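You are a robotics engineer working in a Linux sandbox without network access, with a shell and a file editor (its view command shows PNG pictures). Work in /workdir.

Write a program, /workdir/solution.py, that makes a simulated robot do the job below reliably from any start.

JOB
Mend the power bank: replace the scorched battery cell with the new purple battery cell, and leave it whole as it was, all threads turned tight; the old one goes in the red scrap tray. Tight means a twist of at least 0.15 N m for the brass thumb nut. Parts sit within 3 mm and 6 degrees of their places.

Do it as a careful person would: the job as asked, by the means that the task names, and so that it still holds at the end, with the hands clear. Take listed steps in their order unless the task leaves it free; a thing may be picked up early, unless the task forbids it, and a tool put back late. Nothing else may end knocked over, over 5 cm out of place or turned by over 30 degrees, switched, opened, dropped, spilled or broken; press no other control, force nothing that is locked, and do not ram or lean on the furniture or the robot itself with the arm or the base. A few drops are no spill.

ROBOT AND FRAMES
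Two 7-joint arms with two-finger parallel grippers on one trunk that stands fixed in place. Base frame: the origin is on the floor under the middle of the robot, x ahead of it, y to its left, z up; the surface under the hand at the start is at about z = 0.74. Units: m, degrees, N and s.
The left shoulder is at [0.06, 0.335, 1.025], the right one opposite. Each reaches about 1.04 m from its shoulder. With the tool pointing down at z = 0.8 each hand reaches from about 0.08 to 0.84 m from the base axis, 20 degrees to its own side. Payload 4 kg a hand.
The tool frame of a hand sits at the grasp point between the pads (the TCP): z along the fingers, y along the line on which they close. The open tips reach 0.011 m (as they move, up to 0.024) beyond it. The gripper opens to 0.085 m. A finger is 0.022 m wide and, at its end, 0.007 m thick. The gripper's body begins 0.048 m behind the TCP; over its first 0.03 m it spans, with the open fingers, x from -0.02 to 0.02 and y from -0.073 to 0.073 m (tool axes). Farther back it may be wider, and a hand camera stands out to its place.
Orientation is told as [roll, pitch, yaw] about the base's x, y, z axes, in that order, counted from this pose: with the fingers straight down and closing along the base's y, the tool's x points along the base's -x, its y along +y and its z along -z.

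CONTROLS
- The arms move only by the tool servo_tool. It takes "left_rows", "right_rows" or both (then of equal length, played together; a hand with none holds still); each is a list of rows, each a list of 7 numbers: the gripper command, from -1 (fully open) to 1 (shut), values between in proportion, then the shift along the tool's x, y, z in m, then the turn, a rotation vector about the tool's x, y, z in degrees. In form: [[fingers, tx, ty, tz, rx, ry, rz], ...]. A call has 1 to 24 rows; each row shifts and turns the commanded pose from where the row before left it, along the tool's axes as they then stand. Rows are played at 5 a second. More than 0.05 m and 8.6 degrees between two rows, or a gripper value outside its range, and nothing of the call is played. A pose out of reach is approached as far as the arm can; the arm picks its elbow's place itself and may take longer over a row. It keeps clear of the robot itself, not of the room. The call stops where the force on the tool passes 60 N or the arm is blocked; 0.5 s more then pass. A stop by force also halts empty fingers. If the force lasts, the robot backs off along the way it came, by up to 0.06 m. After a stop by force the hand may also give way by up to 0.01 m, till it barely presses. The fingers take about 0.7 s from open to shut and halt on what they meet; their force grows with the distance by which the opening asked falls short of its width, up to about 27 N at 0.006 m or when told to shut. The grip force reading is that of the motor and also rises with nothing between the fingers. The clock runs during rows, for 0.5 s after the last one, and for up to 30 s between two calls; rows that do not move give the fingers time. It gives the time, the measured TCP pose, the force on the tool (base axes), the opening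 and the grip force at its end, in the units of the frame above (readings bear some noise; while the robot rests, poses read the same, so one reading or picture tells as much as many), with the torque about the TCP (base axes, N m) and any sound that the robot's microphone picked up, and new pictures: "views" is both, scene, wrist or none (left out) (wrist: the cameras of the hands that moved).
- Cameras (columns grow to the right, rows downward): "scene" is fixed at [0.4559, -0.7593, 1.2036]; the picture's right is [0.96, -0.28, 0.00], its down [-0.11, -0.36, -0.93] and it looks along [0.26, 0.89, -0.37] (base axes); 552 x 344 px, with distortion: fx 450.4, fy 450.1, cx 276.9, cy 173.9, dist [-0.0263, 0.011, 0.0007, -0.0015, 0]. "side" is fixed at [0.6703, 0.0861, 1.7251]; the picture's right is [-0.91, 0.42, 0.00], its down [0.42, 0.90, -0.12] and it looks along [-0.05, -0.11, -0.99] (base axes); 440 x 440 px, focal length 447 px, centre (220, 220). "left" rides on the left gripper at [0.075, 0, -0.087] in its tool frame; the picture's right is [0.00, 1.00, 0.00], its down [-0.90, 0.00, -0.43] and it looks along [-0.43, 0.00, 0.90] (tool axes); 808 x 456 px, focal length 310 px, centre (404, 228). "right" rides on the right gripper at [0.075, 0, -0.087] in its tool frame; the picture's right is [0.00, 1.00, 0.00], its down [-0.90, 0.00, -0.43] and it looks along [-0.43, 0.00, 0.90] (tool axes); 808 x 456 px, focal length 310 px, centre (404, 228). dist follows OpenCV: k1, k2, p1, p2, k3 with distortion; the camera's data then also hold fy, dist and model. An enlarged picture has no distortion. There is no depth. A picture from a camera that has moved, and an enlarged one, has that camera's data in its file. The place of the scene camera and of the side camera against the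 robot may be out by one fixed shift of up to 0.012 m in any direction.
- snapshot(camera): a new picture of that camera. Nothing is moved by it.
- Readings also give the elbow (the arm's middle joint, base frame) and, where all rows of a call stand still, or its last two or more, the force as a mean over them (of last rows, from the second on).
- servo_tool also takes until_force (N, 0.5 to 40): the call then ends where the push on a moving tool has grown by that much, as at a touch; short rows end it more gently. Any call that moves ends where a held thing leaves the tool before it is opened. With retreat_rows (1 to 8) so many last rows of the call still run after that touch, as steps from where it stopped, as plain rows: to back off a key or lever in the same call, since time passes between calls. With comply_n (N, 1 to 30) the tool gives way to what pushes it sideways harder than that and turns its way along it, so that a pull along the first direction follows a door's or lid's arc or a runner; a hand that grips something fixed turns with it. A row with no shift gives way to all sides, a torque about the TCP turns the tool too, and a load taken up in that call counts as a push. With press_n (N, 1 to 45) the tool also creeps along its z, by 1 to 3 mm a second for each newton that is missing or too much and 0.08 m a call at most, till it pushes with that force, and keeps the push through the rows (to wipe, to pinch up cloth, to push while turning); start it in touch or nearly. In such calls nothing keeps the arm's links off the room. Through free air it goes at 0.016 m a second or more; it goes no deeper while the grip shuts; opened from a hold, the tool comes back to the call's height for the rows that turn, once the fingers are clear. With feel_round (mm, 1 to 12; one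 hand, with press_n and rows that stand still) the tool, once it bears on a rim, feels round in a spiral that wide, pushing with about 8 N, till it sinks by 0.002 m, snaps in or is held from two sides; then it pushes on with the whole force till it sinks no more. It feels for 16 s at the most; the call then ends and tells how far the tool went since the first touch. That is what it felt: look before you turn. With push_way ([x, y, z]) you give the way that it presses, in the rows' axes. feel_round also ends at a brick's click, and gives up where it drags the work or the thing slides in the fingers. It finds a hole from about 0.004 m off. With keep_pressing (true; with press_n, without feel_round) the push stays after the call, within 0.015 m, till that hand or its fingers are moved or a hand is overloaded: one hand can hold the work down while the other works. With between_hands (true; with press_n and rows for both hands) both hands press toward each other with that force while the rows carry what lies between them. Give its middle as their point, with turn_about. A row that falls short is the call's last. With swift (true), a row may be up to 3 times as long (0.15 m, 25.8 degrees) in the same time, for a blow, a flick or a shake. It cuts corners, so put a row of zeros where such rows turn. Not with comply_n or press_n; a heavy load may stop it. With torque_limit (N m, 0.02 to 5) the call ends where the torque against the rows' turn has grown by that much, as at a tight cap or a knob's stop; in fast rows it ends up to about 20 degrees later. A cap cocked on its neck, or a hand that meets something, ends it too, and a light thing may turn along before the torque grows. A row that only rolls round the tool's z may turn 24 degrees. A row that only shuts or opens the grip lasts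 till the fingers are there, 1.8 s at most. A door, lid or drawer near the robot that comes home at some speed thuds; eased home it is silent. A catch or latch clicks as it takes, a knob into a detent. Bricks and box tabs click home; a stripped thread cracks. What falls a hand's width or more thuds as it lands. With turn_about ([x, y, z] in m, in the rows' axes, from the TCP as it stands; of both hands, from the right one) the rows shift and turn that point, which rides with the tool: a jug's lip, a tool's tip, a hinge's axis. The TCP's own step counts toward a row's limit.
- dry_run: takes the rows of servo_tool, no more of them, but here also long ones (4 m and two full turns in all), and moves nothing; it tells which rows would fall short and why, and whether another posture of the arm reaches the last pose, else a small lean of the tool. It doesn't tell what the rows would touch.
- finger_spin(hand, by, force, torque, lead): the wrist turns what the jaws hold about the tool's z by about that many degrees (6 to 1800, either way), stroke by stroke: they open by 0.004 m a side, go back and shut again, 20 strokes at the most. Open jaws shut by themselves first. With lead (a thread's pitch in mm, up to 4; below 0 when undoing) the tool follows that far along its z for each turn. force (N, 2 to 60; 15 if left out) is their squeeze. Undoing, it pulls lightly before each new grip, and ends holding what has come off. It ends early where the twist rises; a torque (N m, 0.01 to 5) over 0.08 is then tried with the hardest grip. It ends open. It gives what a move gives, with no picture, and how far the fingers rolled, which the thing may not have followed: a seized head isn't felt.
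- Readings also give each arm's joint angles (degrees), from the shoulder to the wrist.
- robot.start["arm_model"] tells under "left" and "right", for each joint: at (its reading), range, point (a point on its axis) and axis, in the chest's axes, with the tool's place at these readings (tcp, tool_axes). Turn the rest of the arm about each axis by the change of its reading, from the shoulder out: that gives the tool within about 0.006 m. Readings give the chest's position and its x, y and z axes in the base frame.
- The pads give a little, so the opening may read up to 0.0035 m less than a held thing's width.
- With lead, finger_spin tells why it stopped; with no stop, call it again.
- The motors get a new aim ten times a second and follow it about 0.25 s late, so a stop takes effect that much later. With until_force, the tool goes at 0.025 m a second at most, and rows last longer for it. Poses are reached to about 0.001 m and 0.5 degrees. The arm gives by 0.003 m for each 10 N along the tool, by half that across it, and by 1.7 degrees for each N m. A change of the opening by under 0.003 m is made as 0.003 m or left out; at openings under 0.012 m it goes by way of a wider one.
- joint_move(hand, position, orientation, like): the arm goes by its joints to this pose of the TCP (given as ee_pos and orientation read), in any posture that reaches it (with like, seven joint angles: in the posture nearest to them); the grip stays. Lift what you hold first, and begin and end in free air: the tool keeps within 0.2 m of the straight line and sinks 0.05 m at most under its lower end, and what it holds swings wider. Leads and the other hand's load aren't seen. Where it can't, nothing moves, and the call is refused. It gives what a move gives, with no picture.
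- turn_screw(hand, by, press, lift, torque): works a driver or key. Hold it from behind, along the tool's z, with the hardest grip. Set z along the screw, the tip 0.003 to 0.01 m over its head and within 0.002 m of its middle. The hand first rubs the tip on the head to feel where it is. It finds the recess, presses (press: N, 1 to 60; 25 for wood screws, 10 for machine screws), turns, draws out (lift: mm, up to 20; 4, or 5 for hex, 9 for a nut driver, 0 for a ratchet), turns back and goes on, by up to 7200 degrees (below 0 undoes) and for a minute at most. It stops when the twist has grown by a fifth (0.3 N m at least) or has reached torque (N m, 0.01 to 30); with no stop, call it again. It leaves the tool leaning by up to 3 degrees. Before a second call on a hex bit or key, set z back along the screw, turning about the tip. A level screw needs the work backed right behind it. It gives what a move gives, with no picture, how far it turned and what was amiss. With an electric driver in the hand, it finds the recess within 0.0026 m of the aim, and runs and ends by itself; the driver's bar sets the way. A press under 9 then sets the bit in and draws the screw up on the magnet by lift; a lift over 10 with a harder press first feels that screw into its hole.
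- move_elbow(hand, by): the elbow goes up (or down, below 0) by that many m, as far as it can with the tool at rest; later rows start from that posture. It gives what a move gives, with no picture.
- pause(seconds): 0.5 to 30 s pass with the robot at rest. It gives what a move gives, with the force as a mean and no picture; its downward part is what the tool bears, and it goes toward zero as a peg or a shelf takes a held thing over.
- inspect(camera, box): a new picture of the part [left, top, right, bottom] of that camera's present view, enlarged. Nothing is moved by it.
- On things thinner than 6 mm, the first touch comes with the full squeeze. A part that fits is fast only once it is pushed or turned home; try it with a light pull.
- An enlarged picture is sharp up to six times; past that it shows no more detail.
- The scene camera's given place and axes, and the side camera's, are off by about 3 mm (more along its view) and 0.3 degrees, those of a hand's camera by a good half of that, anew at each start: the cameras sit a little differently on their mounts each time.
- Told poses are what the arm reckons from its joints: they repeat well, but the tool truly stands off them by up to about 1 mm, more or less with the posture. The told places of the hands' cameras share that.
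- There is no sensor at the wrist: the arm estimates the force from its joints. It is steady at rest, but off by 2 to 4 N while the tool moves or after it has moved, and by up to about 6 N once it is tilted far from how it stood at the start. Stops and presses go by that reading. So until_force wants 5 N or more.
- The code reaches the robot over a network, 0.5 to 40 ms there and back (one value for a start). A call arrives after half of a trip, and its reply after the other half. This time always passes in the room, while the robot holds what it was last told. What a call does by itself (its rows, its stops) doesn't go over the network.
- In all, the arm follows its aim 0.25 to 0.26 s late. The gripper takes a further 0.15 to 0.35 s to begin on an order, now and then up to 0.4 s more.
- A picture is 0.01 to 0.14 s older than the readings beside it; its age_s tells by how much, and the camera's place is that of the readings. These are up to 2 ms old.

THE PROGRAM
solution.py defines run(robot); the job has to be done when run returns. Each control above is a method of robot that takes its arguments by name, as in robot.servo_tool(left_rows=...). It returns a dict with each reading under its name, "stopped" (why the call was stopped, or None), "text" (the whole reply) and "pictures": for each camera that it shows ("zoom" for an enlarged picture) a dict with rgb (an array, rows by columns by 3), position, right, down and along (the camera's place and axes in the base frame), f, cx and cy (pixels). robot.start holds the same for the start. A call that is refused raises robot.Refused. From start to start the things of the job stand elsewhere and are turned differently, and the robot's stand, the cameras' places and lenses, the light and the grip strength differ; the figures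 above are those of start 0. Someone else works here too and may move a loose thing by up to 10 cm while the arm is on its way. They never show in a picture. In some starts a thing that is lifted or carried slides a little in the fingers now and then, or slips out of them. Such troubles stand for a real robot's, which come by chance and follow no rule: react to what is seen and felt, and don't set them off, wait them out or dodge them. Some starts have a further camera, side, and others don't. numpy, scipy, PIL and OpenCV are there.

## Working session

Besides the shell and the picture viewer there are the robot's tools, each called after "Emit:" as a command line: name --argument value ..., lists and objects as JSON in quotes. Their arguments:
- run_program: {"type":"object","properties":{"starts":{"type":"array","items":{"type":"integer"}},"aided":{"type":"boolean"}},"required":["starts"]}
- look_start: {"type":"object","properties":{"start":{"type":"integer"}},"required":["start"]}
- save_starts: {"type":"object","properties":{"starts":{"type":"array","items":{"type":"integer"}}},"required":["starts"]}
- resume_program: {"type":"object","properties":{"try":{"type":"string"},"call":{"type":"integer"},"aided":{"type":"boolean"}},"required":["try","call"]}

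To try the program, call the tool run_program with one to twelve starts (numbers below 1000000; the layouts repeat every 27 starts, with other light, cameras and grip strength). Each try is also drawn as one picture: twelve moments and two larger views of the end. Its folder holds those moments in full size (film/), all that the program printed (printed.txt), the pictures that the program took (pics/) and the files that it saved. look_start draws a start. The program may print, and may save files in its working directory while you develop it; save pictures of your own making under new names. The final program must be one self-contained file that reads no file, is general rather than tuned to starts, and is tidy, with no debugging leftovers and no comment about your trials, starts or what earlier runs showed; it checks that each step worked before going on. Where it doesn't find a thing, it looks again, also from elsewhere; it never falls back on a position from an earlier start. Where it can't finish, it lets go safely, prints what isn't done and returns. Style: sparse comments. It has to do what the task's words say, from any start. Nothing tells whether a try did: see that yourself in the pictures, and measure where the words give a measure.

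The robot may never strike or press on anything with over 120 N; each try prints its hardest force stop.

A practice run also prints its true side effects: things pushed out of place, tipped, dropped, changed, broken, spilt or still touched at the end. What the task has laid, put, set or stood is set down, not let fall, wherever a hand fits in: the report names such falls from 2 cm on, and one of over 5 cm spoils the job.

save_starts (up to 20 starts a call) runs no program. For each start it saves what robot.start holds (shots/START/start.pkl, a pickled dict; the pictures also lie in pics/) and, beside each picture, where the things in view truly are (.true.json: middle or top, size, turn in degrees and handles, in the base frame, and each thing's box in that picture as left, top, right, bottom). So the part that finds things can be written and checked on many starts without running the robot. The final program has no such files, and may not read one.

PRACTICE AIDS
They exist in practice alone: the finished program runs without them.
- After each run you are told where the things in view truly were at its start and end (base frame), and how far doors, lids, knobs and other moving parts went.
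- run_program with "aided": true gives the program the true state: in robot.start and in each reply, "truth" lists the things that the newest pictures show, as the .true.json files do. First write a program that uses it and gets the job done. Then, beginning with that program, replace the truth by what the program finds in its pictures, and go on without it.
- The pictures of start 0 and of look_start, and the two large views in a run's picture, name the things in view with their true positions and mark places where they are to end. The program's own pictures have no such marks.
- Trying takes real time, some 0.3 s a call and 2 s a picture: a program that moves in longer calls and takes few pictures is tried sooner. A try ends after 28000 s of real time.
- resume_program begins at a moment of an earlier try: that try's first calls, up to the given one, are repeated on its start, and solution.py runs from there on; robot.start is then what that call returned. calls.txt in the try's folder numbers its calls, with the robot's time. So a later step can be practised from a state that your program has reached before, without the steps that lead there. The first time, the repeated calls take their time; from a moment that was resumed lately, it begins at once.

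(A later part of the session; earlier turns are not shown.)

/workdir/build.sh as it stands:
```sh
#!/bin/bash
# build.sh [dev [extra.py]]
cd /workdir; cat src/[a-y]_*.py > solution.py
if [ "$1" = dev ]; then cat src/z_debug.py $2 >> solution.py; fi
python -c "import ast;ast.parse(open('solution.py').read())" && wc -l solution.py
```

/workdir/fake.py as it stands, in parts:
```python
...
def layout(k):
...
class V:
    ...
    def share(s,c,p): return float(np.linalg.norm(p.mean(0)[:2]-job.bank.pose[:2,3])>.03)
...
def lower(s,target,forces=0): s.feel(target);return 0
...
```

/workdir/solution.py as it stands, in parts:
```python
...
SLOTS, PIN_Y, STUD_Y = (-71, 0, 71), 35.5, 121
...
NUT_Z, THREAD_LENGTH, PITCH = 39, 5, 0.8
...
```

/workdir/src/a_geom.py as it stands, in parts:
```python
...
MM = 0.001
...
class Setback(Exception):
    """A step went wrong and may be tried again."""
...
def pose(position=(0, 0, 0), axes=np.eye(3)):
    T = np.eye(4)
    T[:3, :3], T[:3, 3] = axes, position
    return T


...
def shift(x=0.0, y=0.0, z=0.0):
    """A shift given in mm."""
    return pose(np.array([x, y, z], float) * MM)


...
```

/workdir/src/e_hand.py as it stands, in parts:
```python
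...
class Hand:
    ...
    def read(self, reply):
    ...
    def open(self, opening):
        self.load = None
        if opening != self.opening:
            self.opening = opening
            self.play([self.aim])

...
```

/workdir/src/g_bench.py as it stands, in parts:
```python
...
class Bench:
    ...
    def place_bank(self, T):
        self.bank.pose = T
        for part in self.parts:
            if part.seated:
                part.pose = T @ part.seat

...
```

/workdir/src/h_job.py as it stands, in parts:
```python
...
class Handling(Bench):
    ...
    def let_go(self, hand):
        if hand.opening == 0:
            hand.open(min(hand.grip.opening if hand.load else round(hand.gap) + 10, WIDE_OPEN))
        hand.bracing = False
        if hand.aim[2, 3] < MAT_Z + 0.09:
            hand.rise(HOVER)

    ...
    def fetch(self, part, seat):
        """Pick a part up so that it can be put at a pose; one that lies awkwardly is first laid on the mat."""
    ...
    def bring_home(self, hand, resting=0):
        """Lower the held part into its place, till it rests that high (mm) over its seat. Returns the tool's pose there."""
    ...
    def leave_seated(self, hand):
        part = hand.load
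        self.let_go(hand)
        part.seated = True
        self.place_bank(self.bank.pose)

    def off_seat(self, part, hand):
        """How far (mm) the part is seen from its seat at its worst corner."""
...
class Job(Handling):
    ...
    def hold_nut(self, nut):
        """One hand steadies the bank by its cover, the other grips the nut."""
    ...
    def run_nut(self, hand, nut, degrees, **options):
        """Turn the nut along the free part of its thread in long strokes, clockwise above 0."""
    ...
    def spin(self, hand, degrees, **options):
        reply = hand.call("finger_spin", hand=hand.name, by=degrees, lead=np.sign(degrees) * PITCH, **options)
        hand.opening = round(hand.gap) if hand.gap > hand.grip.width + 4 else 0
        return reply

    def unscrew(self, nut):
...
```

```bash
cd /workdir && cat src/h_*.py
```

```text
# ---------------------------------------------------------------- handling parts

HOVER = 50
NUDGES = ((0, 0), (0, 0), (0, 0.9), (0, -0.9), (0.9, 0), (-0.9, 0))


class Handling(Bench):
    def merit(self, hand, tool, opening, part):
        """How well a hand fits in at a part: at most 8, below 0 where it does not."""
        if not hand.can_work_at(tool):
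            return -np.inf
        points = np.vstack([apply(tool @ shift(z=-back), hand_points(opening)) for back in (0, 10, 25, HOVER)])
        bank = [self.bank, *(p for p in self.parts if p.seated)] if part.seated else []
        gap = min(self.room(points, part, *bank), self.room_behind(points, part))
        return min(gap, 8) - 3 * max(2 - gap, 0) - 40 * max(hand.stretch(tool) - 0.66, 0) - hand.stretch(tool)

    def choose_grip(self, part, grips):
        """The best grip with its merit; the merit is below 0 if none of them is free."""
        best, choice = (-np.inf, None), (-np.inf, None)
        for grip in sorted(grips, key=lambda g: g.cost):
            if 8 - grip.cost < best[0]:
                break
            merit = self.merit(grip.hand, part.pose @ grip.tool, grip.opening, part)
            if merit - grip.cost > best[0]:
                best, choice = (merit - grip.cost, grip), (merit, grip)
        return choice

    def close_view(self, hand, thing):
        return hand.look(thing.pose[:3, 3], thing.span + 45) if thing.span < 150 else hand.look()

    def close_on(self, part, grips):
        """Look at a part from close by and shut the fingers on it. Returns the grip."""
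        grip = self.choose_grip(part, grips)[1]
        if grip is None:
            raise Failed(f"the {part.name} is out of reach")
        hand = grip.hand
        hand.open(grip.opening)
        self.travel(hand, part.pose @ grip.tool @ shift(z=-HOVER))
        thing = self.bank if part.seated and part not in self.nuts else part
        before = part.pose
        self.expect(thing, [self.close_view(hand, thing)])
        if part in self.nuts:
            part.pose = part.pose @ turn(Z, yaw_of(inv(part.pose) @ before))
        tool = part.pose @ grip.tool
        hand.settle(tool @ shift(z=-25))
        if hand.feel(tool) and distance(hand.pose, tool) > 3.5:
            raise Setback(f"something is in the fingers' way at the {part.name}")
        hand.shut()
        if abs(hand.gap - grip.width) > 3:
            raise Setback(f"the fingers missed the {part.name}")
        return grip

    def pick(self, part, grips):
        grip = self.close_on(part, grips)
        grip.hand.take(part, grip)
        grip.hand.held = part.tidy(grip.hand.held, -Z)
        return grip.hand

    def let_go(self, hand):
        if hand.opening == 0:
            hand.open(min(hand.grip.opening if hand.load else round(hand.gap) + 10, WIDE_OPEN))
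        hand.bracing = False
        if hand.aim[2, 3] < MAT_Z + 0.09:
            hand.rise(HOVER)

    def set_down(self, hand, T):
        """Put the held part down at a pose and see that it lies there."""
        part, tool = hand.load, T @ inv(hand.held)
        self.travel(hand, at_least(raised(tool, 12), self.passing_height(hand, tool, tool)))
        if hand.lower(tool) > 8:
            self.blocked.append((part.outline(), T))
            raise Setback(f"something is in the way of the {part.name}")
        self.let_go(hand)
        self.spots.pop(part, None)
        part.pose = pose(np.r_[part.pose[:2, 3], T[2, 3]], T[:3, :3])
        if self.sight(part, [self.close_view(hand, part)]) is None:
            part.astray = True
            raise Setback(f"the {part.name} does not lie where it was put")

    def plan_places(self):
        waiting = [p for p in (self.cover, self.retainer, self.board, *self.nuts) if p.seated]
        self.spots = {}
        self.spots = self.arrange(waiting, *self.surroundings())[1]

    def park(self, hand, later=()):
        """Put the held part on a free place of the mat, from where one of the later grips can take it."""
        part = hand.load
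        grip = hand.grip._replace(tool=inv(hand.held))
        planned = self.spots.pop(part, None)
        if planned and not later and hand.can_work_at(planned[0] @ grip.tool):
            return self.set_down(hand, planned[0])
        things, zones = self.surroundings()
        maps = self.room_map(things), self.room_map(things + zones)
        rows = np.vstack([self.places(part, [grip, other], *maps) - (other.cost, 0, 0, 0) for other in later or [grip]])
        if not len(rows):
            raise Failed(f"there is no room for the {part.name}")
        self.set_down(hand, self.on_mat(part, rows[rows[:, 0].argmax()]))

    def fetch(self, part, seat):
        """Pick a part up so that it can be put at a pose; one that lies awkwardly is first laid on the mat."""
        def fitting():
            return [g for g in part.grips(self.hands) if g.hand.can_work_at(seat() @ g.tool)]

        if self.choose_grip(part, fitting())[0] < 0:
            hand = self.pick(part, part.awkward_grips(self.hands))
            self.park(hand, fitting())
        return self.pick(part, fitting())

    def line_up(self, hand):
        """Hold the part beside its seat and measure both in the same pictures. Returns the tool's pose at the seat."""
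        part = hand.load
        entry = raised(self.bank.pose @ part.seat @ inv(hand.held), part.travel + 8)
        beside = pose(-self.bank.pose[:3, 0] * (part.shape.bounds()[1][0] + 27 * MM)) @ entry
        self.travel(hand, at_least(beside, self.passing_height(hand, beside, entry)))
        middle = (apply(hand.pose, (0.025 * (part.span > 150), 0, 0.02)) + (self.bank.pose @ part.seat)[:3, 3]) / 2
        views = [hand.look(), hand.look(middle, np.clip(1.5 * part.span, 70, 130))]
        closing = np.abs(hand.held[1, :3]) > 0.7
        slack = spread(np.where(closing, 1.5, 4), np.where(closing, 6, 1.5) + 10 * Z * (part in self.nuts))
        T, score = fit(part.shape, part.pose, views[::-1], 7, 15 if part in self.nuts else 3, slack)
        if score < SURE:
            raise Setback(f"the {part.name} does not sit well in the fingers")
        part.pose = T
        bank = self.expect(self.bank, views)
        hand.held = part.tidy(inv(hand.pose) @ self.bank.pose @ inv(bank) @ T, -Z)
        play = self.stud_offset(part, bank, views[1]) if part in self.nuts else np.eye(4)
        return self.bank.pose @ play @ part.seat @ inv(hand.held)

    def stud_offset(self, nut, bank, view):
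        """The cover has play on the studs, so the stud itself is looked for."""
        foot = bank @ shift(y=nut.seat[1, 3] / MM, z=NUT_Z)
        T, score = fit(stud_shape(), foot, [view], 2.5, 0, spread((1.5, 1.5, 0.01), 0.01))
        return pose((inv(foot) @ T)[:3, 3]) if score >= SURE and distance(T, foot) < 2.5 else np.eye(4)

    def bring_home(self, hand, resting=0):
        """Lower the held part into its place, till it rests that high (mm) over its seat. Returns the tool's pose there."""
        part = hand.load
        for nudge in NUDGES:
            tool = pose(self.bank.pose[:3, :2] @ nudge * MM) @ self.line_up(hand)
            hand.move(at_least(tool, hand.aim[2, 3]), raised(tool, part.travel + 6))
            hand.settle(raised(tool, part.travel + 2.5), 0.2 if part is self.cover else 0.4)
            if hand.lower(raised(tool, resting)) < 2.2:
                return tool
        raise Setback(f"the {part.name} does not go into its place")

    def leave_seated(self, hand):
        part = hand.load
        self.let_go(hand)
        part.seated = True
        self.place_bank(self.bank.pose)

    def off_seat(self, part, hand):
        """How far (mm) the part is seen from its seat at its worst corner."""
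        views = [hand.look(), hand.look(part.pose[:3, 3], np.clip(1.5 * part.span, 70, 130))]
        is_nut = part in self.nuts
        T, score = fit(part.shape, part.pose, views[::-1], 6, 15 if is_nut else 4, LYING if is_nut else LOOSE)
        bank = self.sight(self.bank, views)
        if score < SURE or bank is None:
            return np.inf
        corners = np.zeros((1, 3)) if is_nut else part.shape.corners()
        return np.linalg.norm(apply(part.tidy(T), corners) - apply(bank @ part.seat, corners), axis=1).max() / MM


# ---------------------------------------------------------------- the job

STROKE = 300
ON_CLIPS = 7
READY_POSTURE = [0, 30, 0, 80, 0, 70, 0]


class Job(Handling):
    def get_ready(self):
        for hand in self.hands:
            hand.call("joint_move", hand=hand.name, position=self.rest_pose(hand)[:3, 3].tolist(),
                      orientation=[0, 0, 180], like=READY_POSTURE)
        for hand in self.hands:
            for x, y in ((0.7, 0.2), (0.75, 0.1), (0.65, 0.3), (0.75, 0.35)):
                self.travel(hand, tool_pose((x, y * hand.side, 1.0), 180, np.radians(-25) * Y))
                if hand.calibrate():
                    break
        for thing in (self.mat, self.bank, self.tray, self.new_cell):
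            self.find(thing)
        self.find(self.cradle, needed=False)

    def review(self):
        """See where everything is now."""
        self.last_survey = None
        things = [t for t in (self.bank, self.tray, self.cradle, *self.parts) if t.pose is not None and not t.seated]
        view = self.survey(self.mat.pose[:3, 3])[1]
        for thing in sorted(things, key=lambda t: not t.astray):
            if thing.astray or self.sight(thing, [view]) is None:
                self.find(thing, needed=thing is not self.cradle)
        self.spots, self.blocked = {}, []

    def recover(self):
        for hand in self.hands:
            if not hand.load:
                self.let_go(hand)
        for hand in self.hands:
            if hand.load:
                self.park(hand)
        if self.new_cell.pose is not None:
            self.review()

    # ------------------------------------------------------------ nuts

    def hold_nut(self, nut):
        """One hand steadies the bank by its cover, the other grips the nut."""
        worker = self.worker_for(nut)
        self.close_on(self.cover, [Grip(0.1 * abs(lean + 5), worker.other,
                                        self.cover.tool(180 - 90 * worker.side, lean, along=-85 * worker.side),
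                                        self.cover.width, self.cover.opening) for lean in (0, -5, -10)])
        worker.other.bracing = True
        return self.close_on(nut, nut.grips([worker]))

    def run_nut(self, hand, nut, degrees, **options):
        """Turn the nut along the free part of its thread in long strokes, clockwise above 0."""
        way, left = np.sign(degrees), abs(degrees)
        while left > 1:
            stroke = min(left, STROKE / 2 + way * (hand.yaw() - hand.easy_yaw))
            left = left - stroke if hand.twirl(way * stroke, PITCH, **options) else 0
            hand.open(nut.opening)
            hand.twirl(-way * (min(STROKE / 2, left) - way * (hand.yaw() - hand.easy_yaw)))
            hand.shut()

    def spin(self, hand, degrees, **options):
        reply = hand.call("finger_spin", hand=hand.name, by=degrees, lead=np.sign(degrees) * PITCH, **options)
        hand.opening = round(hand.gap) if hand.gap > hand.grip.width + 4 else 0
        return reply

    def unscrew(self, nut):
        if nut.seated:
            if not self.spots:
                self.plan_places()
            grip = self.hold_nut(nut)
            hand, hand.grip = grip.hand, grip
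            if nut.untouched:
                nut.untouched = False
                self.run_nut(hand, nut, -360 * (THREAD_LENGTH / PITCH - 0.8))
            for _ in range(5):
                self.spin(hand, -720)
                if hand.opening == 0:
                    break
            if hand.opening or hand.feel(raised(hand.aim, 14), 12):
                raise Setback("the nut does not come off")
            hand.take(nut, grip)
            self.let_go(hand.other)
            self.park(hand)
        else:
            self.take_off(nut)

    def screw_on(self, nut):
        end = np.sign(nut.seat[1, 3])

        def on_stud():
            nut.seat = shift(y=end * STUD_Y, z=NUT_Z + THREAD_LENGTH) @ turn(Z, yaw_of(inv(self.bank.pose) @ nut.pose))
            return self.bank.pose @ nut.seat

        fresh = not nut.seated
        if fresh:
            hand = self.fetch(nut, on_stud)
            self.bring_home(hand)
            self.leave_seated(hand)
        grip = self.hold_nut(nut)
        hand, hand.grip = grip.hand, grip
        if fresh:
            self.run_nut(hand, nut, 360 * (THREAD_LENGTH / PITCH - 1.4), torque_limit=0.15)
        tight = any("torque asked for" in (self.spin(hand, 1080, torque=0.25)["stopped"] or "") for _ in range(3))
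        self.let_go(hand)
        nut.seat = shift(y=end * STUD_Y, z=NUT_Z)
        self.place_bank(self.bank.pose)
        down = self.off_seat(nut, hand) < 2.8
        self.let_go(hand.other)
        if not (tight and down):
            nut.astray = True
            raise Setback("the nut is not tight yet")

    # ------------------------------------------------------------ cover, board and retainer

    def take_off(self, part):
        if part.seated and not self.spots:
            self.plan_places()
        if part.seated or self.bank.outline().gap_to(apply(inv(self.bank.pose) @ part.pose, part.shape.skin())).min() < 0.012:
            grips = part.grips(self.hands)
            if part in self.spots:
                grips = [g for g in grips if g.hand.can_work_at(self.spots[part][0] @ g.tool)] or grips
            was_seated = part.seated
            hand = self.pick(part, grips)
            if was_seated:
                hand.rise(part.travel + 2, stride=5)
            self.park(hand)

    def put_on(self, part):
        if not part.seated:
            hand = self.fetch(part, lambda: self.bank.pose @ part.seat)
            self.bring_home(hand)
            self.leave_seated(hand)
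            if part is not self.cover and self.off_seat(part, hand) > 3.5:
                part.seated, part.astray = False, True
                raise Setback(f"the {part.name} does not sit right")

    # ------------------------------------------------------------ cells

    def find_scorched_cell(self):
        hand, view = self.survey(self.bank.pose[:3, 3], 0.2)
        self.expect(self.bank, [view])
        wrapper = np.array([(x, y, CELL_Z + 7) for x in (-4, -2, 2, 4) for y in range(-18, 19, 3)]) * MM
        purple = [view.share("purple", apply(self.bank.pose @ shift(y=slot), wrapper)) for slot in SLOTS]
        if sorted(purple)[1] < 2 * min(purple) + 0.2:
            raise Setback("no cell stands out as scorched")
        slot = SLOTS[np.argmin(purple)]
        self.filled = tuple(s for s in SLOTS if s != slot)
        self.bank.shape = base_shape(self.filled)
        marks = [np.array([(MARK_X, slot + k * MARK_Y + y, MARK_Z) for y in (-1.5, 0, 1.5)]) * MM for k in (-1, 1)]
        red = [view.share("red", apply(self.bank.pose, mark)) for mark in marks]
        self.old_cell.seat = shift(y=slot, z=CELL_Z)
        self.new_cell.seat = self.old_cell.seat @ turn(Z, 180 * (red[1] > red[0] + 0.5))
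        self.old_cell.seated = True
        self.place_bank(self.bank.pose)

    def press_bank(self, hand):
        """Hold the bank down by its rim, with the fingers astride the cell next to the scorched one."""
        def tool():
            rim = self.bank.pose @ shift(y=self.old_cell.seat[1, 3] / MM + 55 * hand.side, z=PLATE_Z)
            return tips_on(rim, 180 - 90 * hand.side, 42, 29)

        hand.open(29)
        self.travel(hand, raised(tool(), HOVER))
        self.expect(self.bank, [hand.look()])
        hand.settle(raised(tool(), 22))
        if hand.lower(tool()) > 4:
            raise Setback("the fingers do not get down to the bank's rim")
        hand.rise(-4, stride=2)
        hand.bracing = True

    def pull_cell(self):
        cell = self.old_cell
        hand = self.right if cell.seat[1, 3] < 0 else self.left
        self.retire(hand)
        self.press_bank(hand.other)
        self.pick(cell, [Grip(0.1 * abs(lean), hand, cell.tool(180 + 90 * hand.side, lean), cell.width, cell.opening)
                         for lean in (-6, -12, -18)])
        try:
            hand.rise(cell.travel + 3, stride=2.5)
        except Setback:
            hand.open(cell.opening)
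            cell.astray = True
            raise
        self.let_go(hand.other)
        self.retire(hand.other)
        return hand

    def place_in_tray(self, hand, held):
        """The best pose for the scorched cell in the tray, or None."""
        cell, best = self.old_cell, (0, None)
        for y, yaw, roll in itertools.product((0, -10, 10, -18, 18), range(0, 360, 15), (0, -7, 7, -14, 14)):
            T = self.tray.pose @ shift(y=y, z=4 + cell.rest_z) @ turn(Z, yaw) @ turn(Y, roll)
            if hand.can_work_at(T @ inv(held)):
                gap = self.room(np.vstack([apply(T, cell.shape.skin()), apply(T @ inv(held), hand_points(cell.opening))]), cell)
                merit = min(gap, 8) - 0.1 * abs(roll) - 0.02 * abs(y) - 0.004 * abs(attitude(T @ inv(held))[0] - 180)
                best = max(best, (merit, T), key=lambda b: b[0])
        return best[1]

    def scrap_cell(self):
        cell = self.old_cell
        if not cell.seated and (np.abs((inv(self.tray.pose) @ cell.pose)[:3, 3]) < (0.03, 0.05, 0.02)).all():
            return
        grips = [g for g in cell.grips(self.hands, (0, -12, 12)) if self.place_in_tray(g.hand, inv(g.tool)) is not None]
        hand = self.pull_cell() if cell.seated else self.pick(cell, grips or cell.awkward_grips(self.hands))
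        T = self.place_in_tray(hand, hand.held)
        if T is None:
            self.park(hand, grips)
            raise Setback("the scorched cell needs another grip to reach the tray")
        self.travel(hand, raised(T @ inv(hand.held), 45))
        self.expect(self.tray, [hand.look()])
        T = self.place_in_tray(hand, hand.held)
        if T is None:
            raise Setback("the tray is out of reach")
        self.set_down(hand, T)

    def press_cell(self, hand, tool):
        """Press the cell into its clips with the shut fingertips. Returns whether it is felt to be down."""
        yaw, lean = attitude(tool)[0] - yaw_of(self.bank.pose), np.degrees(np.arcsin(tool[2, 0]))
        top = tips_on(self.bank.pose @ shift(y=self.new_cell.seat[1, 3] / MM, z=CELL_Z + CELL_RADIUS), yaw, lean, 0)
        hand.move(raised(top, 20))
        hand.shut()
        down = any(hand.lower(top, force) < 2.2 for force in (25, 40))
        hand.rise(HOVER - 10)
        hand.open(self.new_cell.opening)
        return down

    def load_cell(self):
        cell = self.new_cell
        if not cell.seated:
            hand = self.fetch(cell, lambda: self.bank.pose @ cell.seat)
            tool = self.bring_home(hand, ON_CLIPS)
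            hand.lower(tool, 14)
            self.leave_seated(hand)
            if not self.press_cell(hand, tool) or self.off_seat(cell, hand) > 3.5:
                cell.seated, cell.astray = False, True
                raise Setback("the new cell does not sit right")

    # ------------------------------------------------------------ the whole

    def steps(self):
        inner = [self.cover, self.board, self.retainer]
        return [("look round", self.get_ready),
                *[("take a nut off", functools.partial(self.unscrew, nut)) for nut in self.nuts],
                *[(f"take the {p.name} off", functools.partial(self.take_off, p)) for p in inner],
                ("find the scorched cell", self.find_scorched_cell),
                ("put the scorched cell in the tray", self.scrap_cell),
                ("put the new cell in", self.load_cell),
                *[(f"put the {p.name} back", functools.partial(self.put_on, p)) for p in inner[::-1]],
                *[("screw a nut on tight", functools.partial(self.screw_on, nut)) for nut in self.nuts]]

    def attempt(self, step):
        for tried in range(6):
            try:
                if tried:
                    self.recover()
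                return step()
            except Setback as setback:
                print("Setback:", setback)
        raise Failed("too many setbacks")

    def stand_back(self):
        """Put down what is held and take the hands away."""
        for hand in sorted(self.hands, key=lambda h: h.load is not None):
            try:
                if hand.load:
                    self.park(hand)
            except (Setback, Failed):
                hand.feel(raised(hand.aim, -250))
            self.let_go(hand)
            self.retire(hand)


def run(robot):
    job = Job(robot)
    steps = job.steps()
    try:
        while steps:
            job.attempt(steps[0][1])
            steps.pop(0)
        print("Done: the new cell is in, the bank is shut tight and the scorched cell lies in the tray.")
    except Failed as reason:
        print(f"Stopped: {reason}. Not done:", "; ".join(name for name, _ in steps))
    try:
        job.stand_back()
    except Setback as setback:
        print("The hands may not be clear:", setback)
```

```bash
cd /workdir && cat fake.py && cat lg.sh
```

```text
import sys,time
exec(open('/workdir/dev.py').read())
def layout(k):
    seen={}
    for f in glob.glob(f'/workdir/shots/{k}/pics/*.true.json'):
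        for t in json.load(open(f))['things']:
            if 'centre' in t: seen[t['name']]=t
    b=seen['power bank cover']['centre'];P={}
    P['bank']=level(b[0],b[1],MAT_Z);P['mat']=level(b[0]+.01,b[1],MAT_Z);P['cradle']=level(b[0]+.07,b[1]-.2,MAT_Z)
    t=seen.get('red scrap tray',dict(centre=[b[0]+.082,b[1]+.19],yaw=-90));P['tray']=level(*t['centre'][:2],MAT_Z,t['yaw']+90)
    t=seen['purple battery cell'];P['new cell']=level(*t['centre'],t['yaw']+90)
    return P
class Fake:
    class Refused(Exception): pass
    def __init__(s,k):
        s.start=pickle.load(open(f'/workdir/shots/{k}/start.pkl','rb'));s.r=dict(s.start);s.t=0;s.T={};s.width=0;s.maxs=0
        for n in('left','right'):
            s.T[n]=pose(s.r[n+'_ee_pos'],Rotation.from_euler('xyz',s.r[n+'_orientation'],degrees=True).as_matrix())@DOWN
        s.yaw={}
    def rep(s,**k):
        for n,T in s.T.items():
            s.r[n+'_ee_pos']=list(T[:3,3]);s.r[n+'_orientation']=list(Rotation.from_matrix((T@DOWN)[:3,:3]).as_euler('xyz',degrees=True))
            if n in s.yaw: s.r[n+'_joint angles']=[0]*6+[(s.yaw[n]-200)*.8 if n=='right' else (160-s.yaw[n])*.8]
        return {**s.r,'text':'','stopped':None,'time':s.t,**k}
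    def joint_move(s,hand,position,orientation,like):
        s.T[hand]=tool_pose(position,orientation[2]);s.yaw[hand]=orientation[2];s.t+=14;return s.rep()
    def servo_tool(s,left_rows=None,right_rows=None,**k):
        n,rows=('left',left_rows) if left_rows else ('right',right_rows);assert 1<=len(rows)<=24
        for r in rows:
            assert np.linalg.norm(r[1:4])<=.05 and (np.linalg.norm(r[4:])<=8.6 or (np.linalg.norm(r[4:6])<1e-6 and abs(r[6])<24)) and -1<=r[0]<=1,r
            s.T[n]=s.T[n]@twist(np.r_[r[1:4],np.radians(r[4:])]);s.yaw[n]+=wrap(attitude(s.T[n])[0]-s.yaw[n])
            assert abs(s.yaw[n]-(200 if n=='right' else 160))<165,s.yaw
            h=getattr(job,n);st=h.stretch(s.T[n]);s.maxs=max(s.maxs,st)
            if st>.735: print('   OUT OF REACH',n,sh(s.T[n]),round(st,3))
        g=(1-rows[-1][0])/2*85;s.r[n+'_finger_gap']=(max(g,(h.load and h.grip.width) or s.widths.get(n,0)) if g==0 else g)*MM
        s.t+=.2*len(rows)+.6;return s.rep()
    def finger_spin(s,hand,by,**k):
        s.t+=50
        if by>0: s.r[hand+'_finger_gap']=.036;return s.rep(stopped='the twist rose to the torque asked for')
        return s.rep()
class V:
    def colour_match(s,*a): return 1
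    def share(s,c,p): return float(np.linalg.norm(p.mean(0)[:2]-job.bank.pose[:2,3])>.03)
def look(s,*a): global npic;npic+=1;return V()
Hand.look=look;Hand.calibrate=lambda s:True
def lower(s,target,forces=0): s.feel(target);return 0
Hand.lower=lower
def fit(shape,T,views,play,*a,**k):
    if play>100:
        for t in [job.mat,job.bank,job.tray,job.cradle,job.new_cell]:
            if t.shape is shape: return P[t.name],1
        if shape is job.cover.shape: return P['bank']@job.cover.seat,1
    return T,1
cg=Job.choose_grip
def choose(s,part,grips):
    t=time.time();r=cg(s,part,grips)
    if r[1]:
        robot.widths[r[1].hand.name]=r[1].width
        if V1 or r[0]<4 or part is s.new_cell: print('   grip',part.name,round(r[0],1),r[1].hand.name,'cost',round(r[1].cost,1),'yaw/lean',round(attitude(part.pose@r[1].tool)[0]),np.degrees(attitude(part.pose@r[1].tool)[1]),r[1].opening,f'{time.time()-t:.1f}s')
    else: print('   no grip',part.name)
    return r
Job.choose_grip=choose
def plan_view(job,extra):
    im=np.full((640,420,3),235,np.uint8)
    def px(p): q=apply(inv(job.mat.pose),p);return np.c_[q[:,0]*1000+150,320-q[:,1]*1000].astype(np.int32)
    def poly(s,T,c,fill=True):
        h=cv2.convexHull(px(apply(T,s.skin(1))));cv2.fillConvexPoly(im,h,c) if fill else cv2.polylines(im,[h],True,c)
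    poly(job.mat.outline(),job.mat.pose,(120,160,220))
    for t,c in((job.bank,(40,40,40)),(job.tray,(200,40,40)),(job.cradle,(240,170,190)),(job.new_cell,(140,60,200))): poly(t.outline(),t.pose,c)
    for p,(T,z) in job.spots.items(): poly(p.outline(),T,dict(cover=(150,150,150),retainer=(255,255,240),board=(30,130,60),nut=(230,200,0))[p.name]);poly(*z,(0,0,0),False)
    cv2.putText(im,extra,(5,20),0,.7,(0,0,0),2);return im
pl=Job.plan_places
def plan(s):
    t=time.time();pl(s);ims.append(plan_view(s,str(k)));print(f'   plan {time.time()-t:.1f}s',len(s.spots))
Job.plan_places=plan
ims=[];V1=len(sys.argv)==2
for k in map(int,sys.argv[1:]) if len(sys.argv)>1 else range(27):
    P=layout(k);robot=Fake(k);robot.widths={};job=Job(robot);npic=0;print('layout',k)
    for name,step in job.steps():
        try: step()
        except (Setback,Failed) as e: print('   FAIL',name,e);break
    job.stand_back();print(f'   time {robot.t:.0f} pics {npic} max stretch {robot.maxs:.3f}')
save(ims,cols=min(7,len(ims)),w=280)
#!/bin/bash
# lg.sh run from-pattern n
awk -v p="$2" 'f||$0~p{f=1;print}' /workdir/runs/$1/log.txt | head -n $3 | sed -E 's/ +/ /g; s/\[ /[/g; s/ \]/]/g; s/stopped in row ([0-9]+) \((left|right) hand\):/r\1/; s/ play [0-9]+//; s/ [0-9.]+s$//; s/servo_ //' | cut -c1-${4:-200}
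```

```bash
cd /workdir && python - <<'EOF'
import re
p='src/h_job.py';s=open(p).read()
old=s[s.index("        fresh = not nut.seated\n"):s.index("    # ------------------------------------------------------------ cover, board and retainer")]
new='''        if nut.seated:
            self.unscrew(nut)
        hand = self.fetch(nut, on_stud)
        self.bring_home(hand)
        self.leave_seated(hand)
        grip = self.hold_nut(nut)
        hand, hand.grip = grip.hand, grip
        self.run_nut(hand, nut, 360 * (THREAD_LENGTH / PITCH - 1.4), torque_limit=0.15)
        tight = any("torque asked for" in (self.spin(hand, 1080, torque=0.25)["stopped"] or "") for _ in range(3))
        self.let_go(hand)
        nut.seat = shift(y=end * STUD_Y, z=NUT_Z)
        self.place_bank(self.bank.pose)
        down = self.off_seat(nut, hand) < 2.8
        self.let_go(hand.other)
        if not (tight and down):
            nut.seated, nut.astray = False, True
            raise Setback("the nut is not down and tight")

'''
s=s.replace(old,new);open(p,'w').write(s)
p='fake.py';s=open(p).read()
s=s.replace("def share(s,c,p): return float(np.linalg.norm(p.mean(0)[:2]-job.bank.pose[:2,3])>.03)","def share(s,c,p): return 0 if c=='red' else float(np.linalg.norm(p.mean(0)[:2]-job.bank.pose[:2,3]-(0,SL*MM))>.03)")
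s=s.replace("def lower(s,target,forces=0)","def lower(s,target,force=0)")
s=s.replace("    P=layout(k);","    SL=(0,71,-71)[k%3] if 'END' in os.environ else 0;P=layout(k);")
s=s.replace("import sys,time","import sys,time,os")
open(p,'w').write(s)
EOF
cat dev.py | head -30; ./build.sh dev; timeout 550 python fake.py 3 5 18 21 2>&1 | tail -40
```

```text
import glob,json,pickle,sys
from PIL import Image
for f in sorted(glob.glob('/workdir/src/[a-y]_*.py')): exec(compile(open(f).read(),f,'exec'))
np.set_printoptions(precision=3,suppress=True,linewidth=200)
def load(f):
    d=json.load(open(f[:-4]+'.json'));d['rgb']=np.array(Image.open(f).convert('RGB'));return d
def told(p):
    A=np.array([p['right'],p['down'],p['along']]).T
    return pose(p['position'],Rotation.from_matrix(A).as_matrix())
def draw(view,items,k=1):
    im=cv2.resize(view.rgb,None,fx=k,fy=k,interpolation=cv2.INTER_CUBIC)
    for shape,T in items:
        p,n,_=view.edges(shape,T)
        if not len(p): continue
        uv=view.project(apply(T,p))
        off,found=view.nearest_edges(uv,n,max(1.5,0.3*view.scale(apply(T,p).mean(0))))
        for u,f in zip(uv,found): cv2.circle(im,tuple(int(x) for x in np.round(((u+.5)*k-.5)*16)),16,(0,255,0) if f else (255,0,255),-1,cv2.LINE_AA,4)
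    return im
def save(ims,f='/tmp/m.png',cols=2,w=None):
    if w: ims=[cv2.resize(i,(w,int(i.shape[0]*w/i.shape[1])),interpolation=cv2.INTER_AREA) for i in ims]
    h=max(i.shape[0] for i in ims);w=max(i.shape[1] for i in ims)
    M=Image.new('RGB',(w*cols,h*((len(ims)+cols-1)//cols)))
    for k,i in enumerate(ims): M.paste(Image.fromarray(i),((k%cols)*w,(k//cols)*h))
    M.save(f)
def sh(T): return np.r_[T[:3,3]*1000,Rotation.from_matrix(T[:3,:3]).as_euler('xyz',degrees=True)].round(2)
NOMINAL=pose([0.075,0,-0.0866],np.array([[0,1,0],[-np.cos(np.radians(25.5)),0,-np.sin(np.radians(25.5))],[-np.sin(np.radians(25.5)),0,np.cos(np.radians(25.5))]]).T)
def ext(g): return 0.0102+np.sqrt(0.05715**2-(0.0376-(0.085-g)/2)**2)-0.043
def grip_block(g):
    s=Shape();e=ext(g)*1000;h=g*500
    for k in(-1,1):
1663 solution.py
layout 3
   plan 3.7s 5
   grip new cell 7.4 right cost 0.0 yaw/lean 168 [ 0.  0. -0.] 28 0.0s
   grip new cell 7.4 right cost 0.0 yaw/lean 168 [ 0.  0. -0.] 28 0.0s
   time 889 pics 58 max stretch 0.727
layout 5
   plan 1.9s 5
   grip new cell 7.4 right cost 0.0 yaw/lean 83 [ 0. -0.  0.] 28 0.0s
   grip new cell 7.4 right cost 0.0 yaw/lean 83 [ 0. -0.  0.] 28 0.0s
   time 886 pics 58 max stretch 0.726
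layout 18
   plan 2.2s 5
   grip new cell 7.4 right cost 0.0 yaw/lean 213 [-0.  0.  0.] 28 0.0s
   grip new cell 7.4 right cost 0.0 yaw/lean 213 [-0.  0.  0.] 28 0.0s
   time 887 pics 59 max stretch 0.652
layout 21
   plan 3.2s 5
   grip new cell 7.4 right cost 0.0 yaw/lean 110 [ 0.  0. -0.] 28 0.0s
   grip new cell 7.4 right cost 0.0 yaw/lean 110 [ 0.  0. -0.] 28 0.0s
   time 879 pics 59 max stretch 0.701
```

```bash
cd /workdir && (END=1 python fake.py > /tmp/fake_all.txt 2>&1 &) ; sleep 1
```

```text
(no output)
```

Emit:
run_program --starts '[3,5,18,21]' --aided true

```text
start 3: the program ran to its end; ended at 576 s after 250 calls; force stops 0; side effects: none; picture: runs/016_start3/film.png
truly, at the start (base frame, m): power bank cover middle [0.655, 0.06, 0.766], turned -90.0 degrees; purple battery cell middle [0.649, -0.165, 0.754], turned -12.0 degrees; brass thumb nut middle [0.655, 0.181, 0.79], turned -90.0 degrees; brass thumb nut middle [0.655, -0.061, 0.79], turned -90.0 degrees; red scrap tray inside top [0.642, 0.269, 0.749], turned 179.0 degrees; red scrap tray middle [0.642, 0.269, 0.758], turned 179.0 degrees; power bank middle [0.655, 0.06, 0.77], turned -90.0 degrees; blue work mat middle [0.665, 0.06, 0.742], turned -90.0 degrees; cell cradle middle [0.725, -0.14, 0.75], turned -90.0 degrees
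truly, at the end (base frame, m): cell retainer middle [0.578, 0.063, 0.748], turned -90.0 degrees; charge board middle [0.575, -0.124, 0.748], turned -90.0 degrees; power bank cover middle [0.734, 0.141, 0.762], turned -90.0 degrees; purple battery cell middle [0.655, 0.131, 0.758], turned -90.0 degrees; purple battery cell middle [0.655, 0.06, 0.758], turned -90.0 degrees; purple battery cell middle [0.655, -0.011, 0.758], turned -90.0 degrees; brass thumb nut middle [0.577, 0.188, 0.751], turned -173.0 degrees; brass thumb nut middle [0.718, -0.052, 0.751], turned -124.0 degrees; scorched battery cell middle [0.642, 0.271, 0.758], turned 179.0 degrees; red scrap tray inside top [0.642, 0.269, 0.749], turned 179.0 degrees; power bank middle [0.655, 0.06, 0.77], turned -90.0 degrees; blue work mat middle [0.665, 0.06, 0.742], turned -90.0 degrees; cell cradle middle [0.725, -0.14, 0.75], turned -90.0 degrees; red scrap tray middle [0.642, 0.269, 0.758], turned 179.0 degrees; power bank leaflet middle [1.025, 0.117, 0.873], turned -83.0 degrees
Setback: the retainer slipped from the fingers
    result = getattr(arr, method)(*args, **kwds)
numpy._core._exceptions._UFuncOutputCastingError: Cannot cast ufunc 'multiply' output from dtype('float64') to dtype('bool') with casting rule 'same_kind'

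start 5: the program ran to its end; ended at 575 s after 249 calls; force stops 0; side effects: none; picture: runs/016_start5/film.png
truly, at the start (base frame, m): power bank cover middle [0.655, 0.01, 0.766], turned -90.0 degrees; purple battery cell middle [0.653, -0.22, 0.754], turned -97.0 degrees; brass thumb nut middle [0.655, 0.131, 0.79], turned -90.0 degrees; brass thumb nut middle [0.655, -0.111, 0.79], turned -90.0 degrees; red scrap tray inside top [0.737, 0.2, 0.749], turned -90.0 degrees; cell cradle middle [0.725, -0.19, 0.75], turned -90.0 degrees; power bank middle [0.655, 0.01, 0.77], turned -90.0 degrees; blue work mat middle [0.665, 0.01, 0.742], turned -90.0 degrees; red scrap tray middle [0.737, 0.2, 0.758], turned -90.0 degrees
truly, at the end (base frame, m): cell retainer middle [0.59, 0.175, 0.748], turned -90.0 degrees; charge board middle [0.723, 0.057, 0.748], turned -90.0 degrees; power bank cover middle [0.584, -0.081, 0.762], turned -90.0 degrees; purple battery cell middle [0.655, 0.081, 0.758], turned -90.0 degrees; purple battery cell middle [0.655, 0.01, 0.758], turned -90.0 degrees; purple battery cell middle [0.656, -0.061, 0.758], turned -90.0 degrees; brass thumb nut middle [0.654, 0.2, 0.751], turned -85.0 degrees; brass thumb nut middle [0.719, -0.103, 0.751], turned -123.0 degrees; scorched battery cell middle [0.738, 0.203, 0.758], turned 120.0 degrees; red scrap tray inside top [0.737, 0.2, 0.749], turned -90.0 degrees; power bank middle [0.655, 0.01, 0.77], turned -90.0 degrees; blue work mat middle [0.665, 0.01, 0.742], turned -90.0 degrees; red scrap tray middle [0.737, 0.2, 0.758], turned -90.0 degrees; cell cradle middle [0.725, -0.19, 0.75], turned -90.0 degrees; power bank leaflet middle [1.037, 0.019, 0.873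], turned -79.0 degrees
    result = getattr(arr, method)(*args, **kwds)
numpy._core._exceptions._UFuncOutputCastingError: Cannot cast ufunc 'multiply' output from dtype('float64') to dtype('bool') with casting rule 'same_kind'

start 18: the program ran to its end; ended at 520 s after 245 calls; force stops 0; side effects: none; picture: runs/016_start18/film.png
truly, at the start (base frame, m): power bank cover middle [0.555, 0.06, 0.766], turned -90.0 degrees; purple battery cell middle [0.625, -0.067, 0.754], turned 33.0 degrees; brass thumb nut middle [0.555, 0.181, 0.79], turned -90.0 degrees; brass thumb nut middle [0.555, -0.061, 0.79], turned -90.0 degrees; red scrap tray inside top [0.637, 0.25, 0.749], turned -90.0 degrees; red scrap tray middle [0.637, 0.25, 0.758], turned -90.0 degrees; power bank middle [0.555, 0.06, 0.77], turned -90.0 degrees; blue work mat middle [0.565, 0.06, 0.742], turned -90.0 degrees; cell cradle middle [0.625, -0.14, 0.75], turned -90.0 degrees
truly, at the end (base frame, m): cell retainer middle [0.489, 0.229, 0.748], turned -90.0 degrees; charge board middle [0.622, 0.059, 0.748], turned -90.0 degrees; power bank cover middle [0.481, -0.028, 0.762], turned -90.0 degrees; purple battery cell middle [0.551, 0.132, 0.758], turned -89.0 degrees; purple battery cell middle [0.552, 0.061, 0.758], turned -89.0 degrees; purple battery cell middle [0.554, -0.01, 0.758], turned -89.0 degrees; brass thumb nut middle [0.554, 0.252, 0.751], turned 97.0 degrees; brass thumb nut middle [0.552, -0.133, 0.751], turned 57.0 degrees; scorched battery cell middle [0.636, 0.247, 0.758], turned -120.0 degrees; red scrap tray inside top [0.637, 0.25, 0.749], turned -90.0 degrees; power bank middle [0.552, 0.061, 0.77], turned -89.0 degrees; blue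 work mat middle [0.565, 0.06, 0.742], turned -90.0 degrees; cell cradle middle [0.625, -0.14, 0.75], turned -90.0 degrees; red scrap tray middle [0.637, 0.25, 0.758], turned -90.0 degrees; power bank leaflet middle [0.985, 0.04, 0.873], turned -97.0 degrees
    result = getattr(arr, method)(*args, **kwds)
numpy._core._exceptions._UFuncOutputCastingError: Cannot cast ufunc 'multiply' output from dtype('float64') to dtype('bool') with casting rule 'same_kind'

start 21: the program ran to its end; ended at 570 s after 252 calls; force stops 0; side effects: none; picture: runs/016_start21/film.png
truly, at the start (base frame, m): power bank cover middle [0.605, -0.04, 0.766], turned -90.0 degrees; purple battery cell middle [0.608, -0.24, 0.754], turned -70.0 degrees; brass thumb nut middle [0.605, 0.081, 0.79], turned -90.0 degrees; brass thumb nut middle [0.605, -0.161, 0.79], turned -90.0 degrees; red scrap tray inside top [0.687, 0.15, 0.749], turned -90.0 degrees; cell cradle middle [0.675, -0.24, 0.75], turned -90.0 degrees; power bank middle [0.605, -0.04, 0.77], turned -90.0 degrees; blue work mat middle [0.615, -0.04, 0.742], turned -90.0 degrees; red scrap tray middle [0.687, 0.15, 0.758], turned -90.0 degrees
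truly, at the end (base frame, m): cell retainer middle [0.72, -0.128, 0.748], turned -90.0 degrees; charge board middle [0.673, -0.032, 0.748], turned -90.0 degrees; power bank cover middle [0.529, -0.04, 0.762], turned -90.0 degrees; purple battery cell middle [0.603, 0.031, 0.758], turned -89.0 degrees; purple battery cell middle [0.604, -0.04, 0.758], turned -89.0 degrees; purple battery cell middle [0.604, -0.111, 0.758], turned -89.0 degrees; brass thumb nut middle [0.605, 0.152, 0.751], turned -83.0 degrees; brass thumb nut middle [0.665, -0.151, 0.751], turned -125.0 degrees; scorched battery cell middle [0.685, 0.147, 0.758], turned -120.0 degrees; red scrap tray inside top [0.687, 0.15, 0.749], turned -90.0 degrees; power bank middle [0.604, -0.04, 0.77], turned -89.0 degrees; blue work mat middle [0.615, -0.04, 0.742], turned -90.0 degrees; red scrap tray middle [0.687, 0.15, 0.758], turned -90.0 degrees; cell cradle middle [0.675, -0.24, 0.75], turned -90.0 degrees; power bank leaflet middle [0.938, -0.166, 0.873], turned -94.0 degrees
    result = getattr(arr, method)(*args, **kwds)
numpy._core._exceptions._UFuncOutputCastingError: Cannot cast ufunc 'multiply' output from dtype('float64') to dtype('bool') with casting rule 'same_kind'
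```

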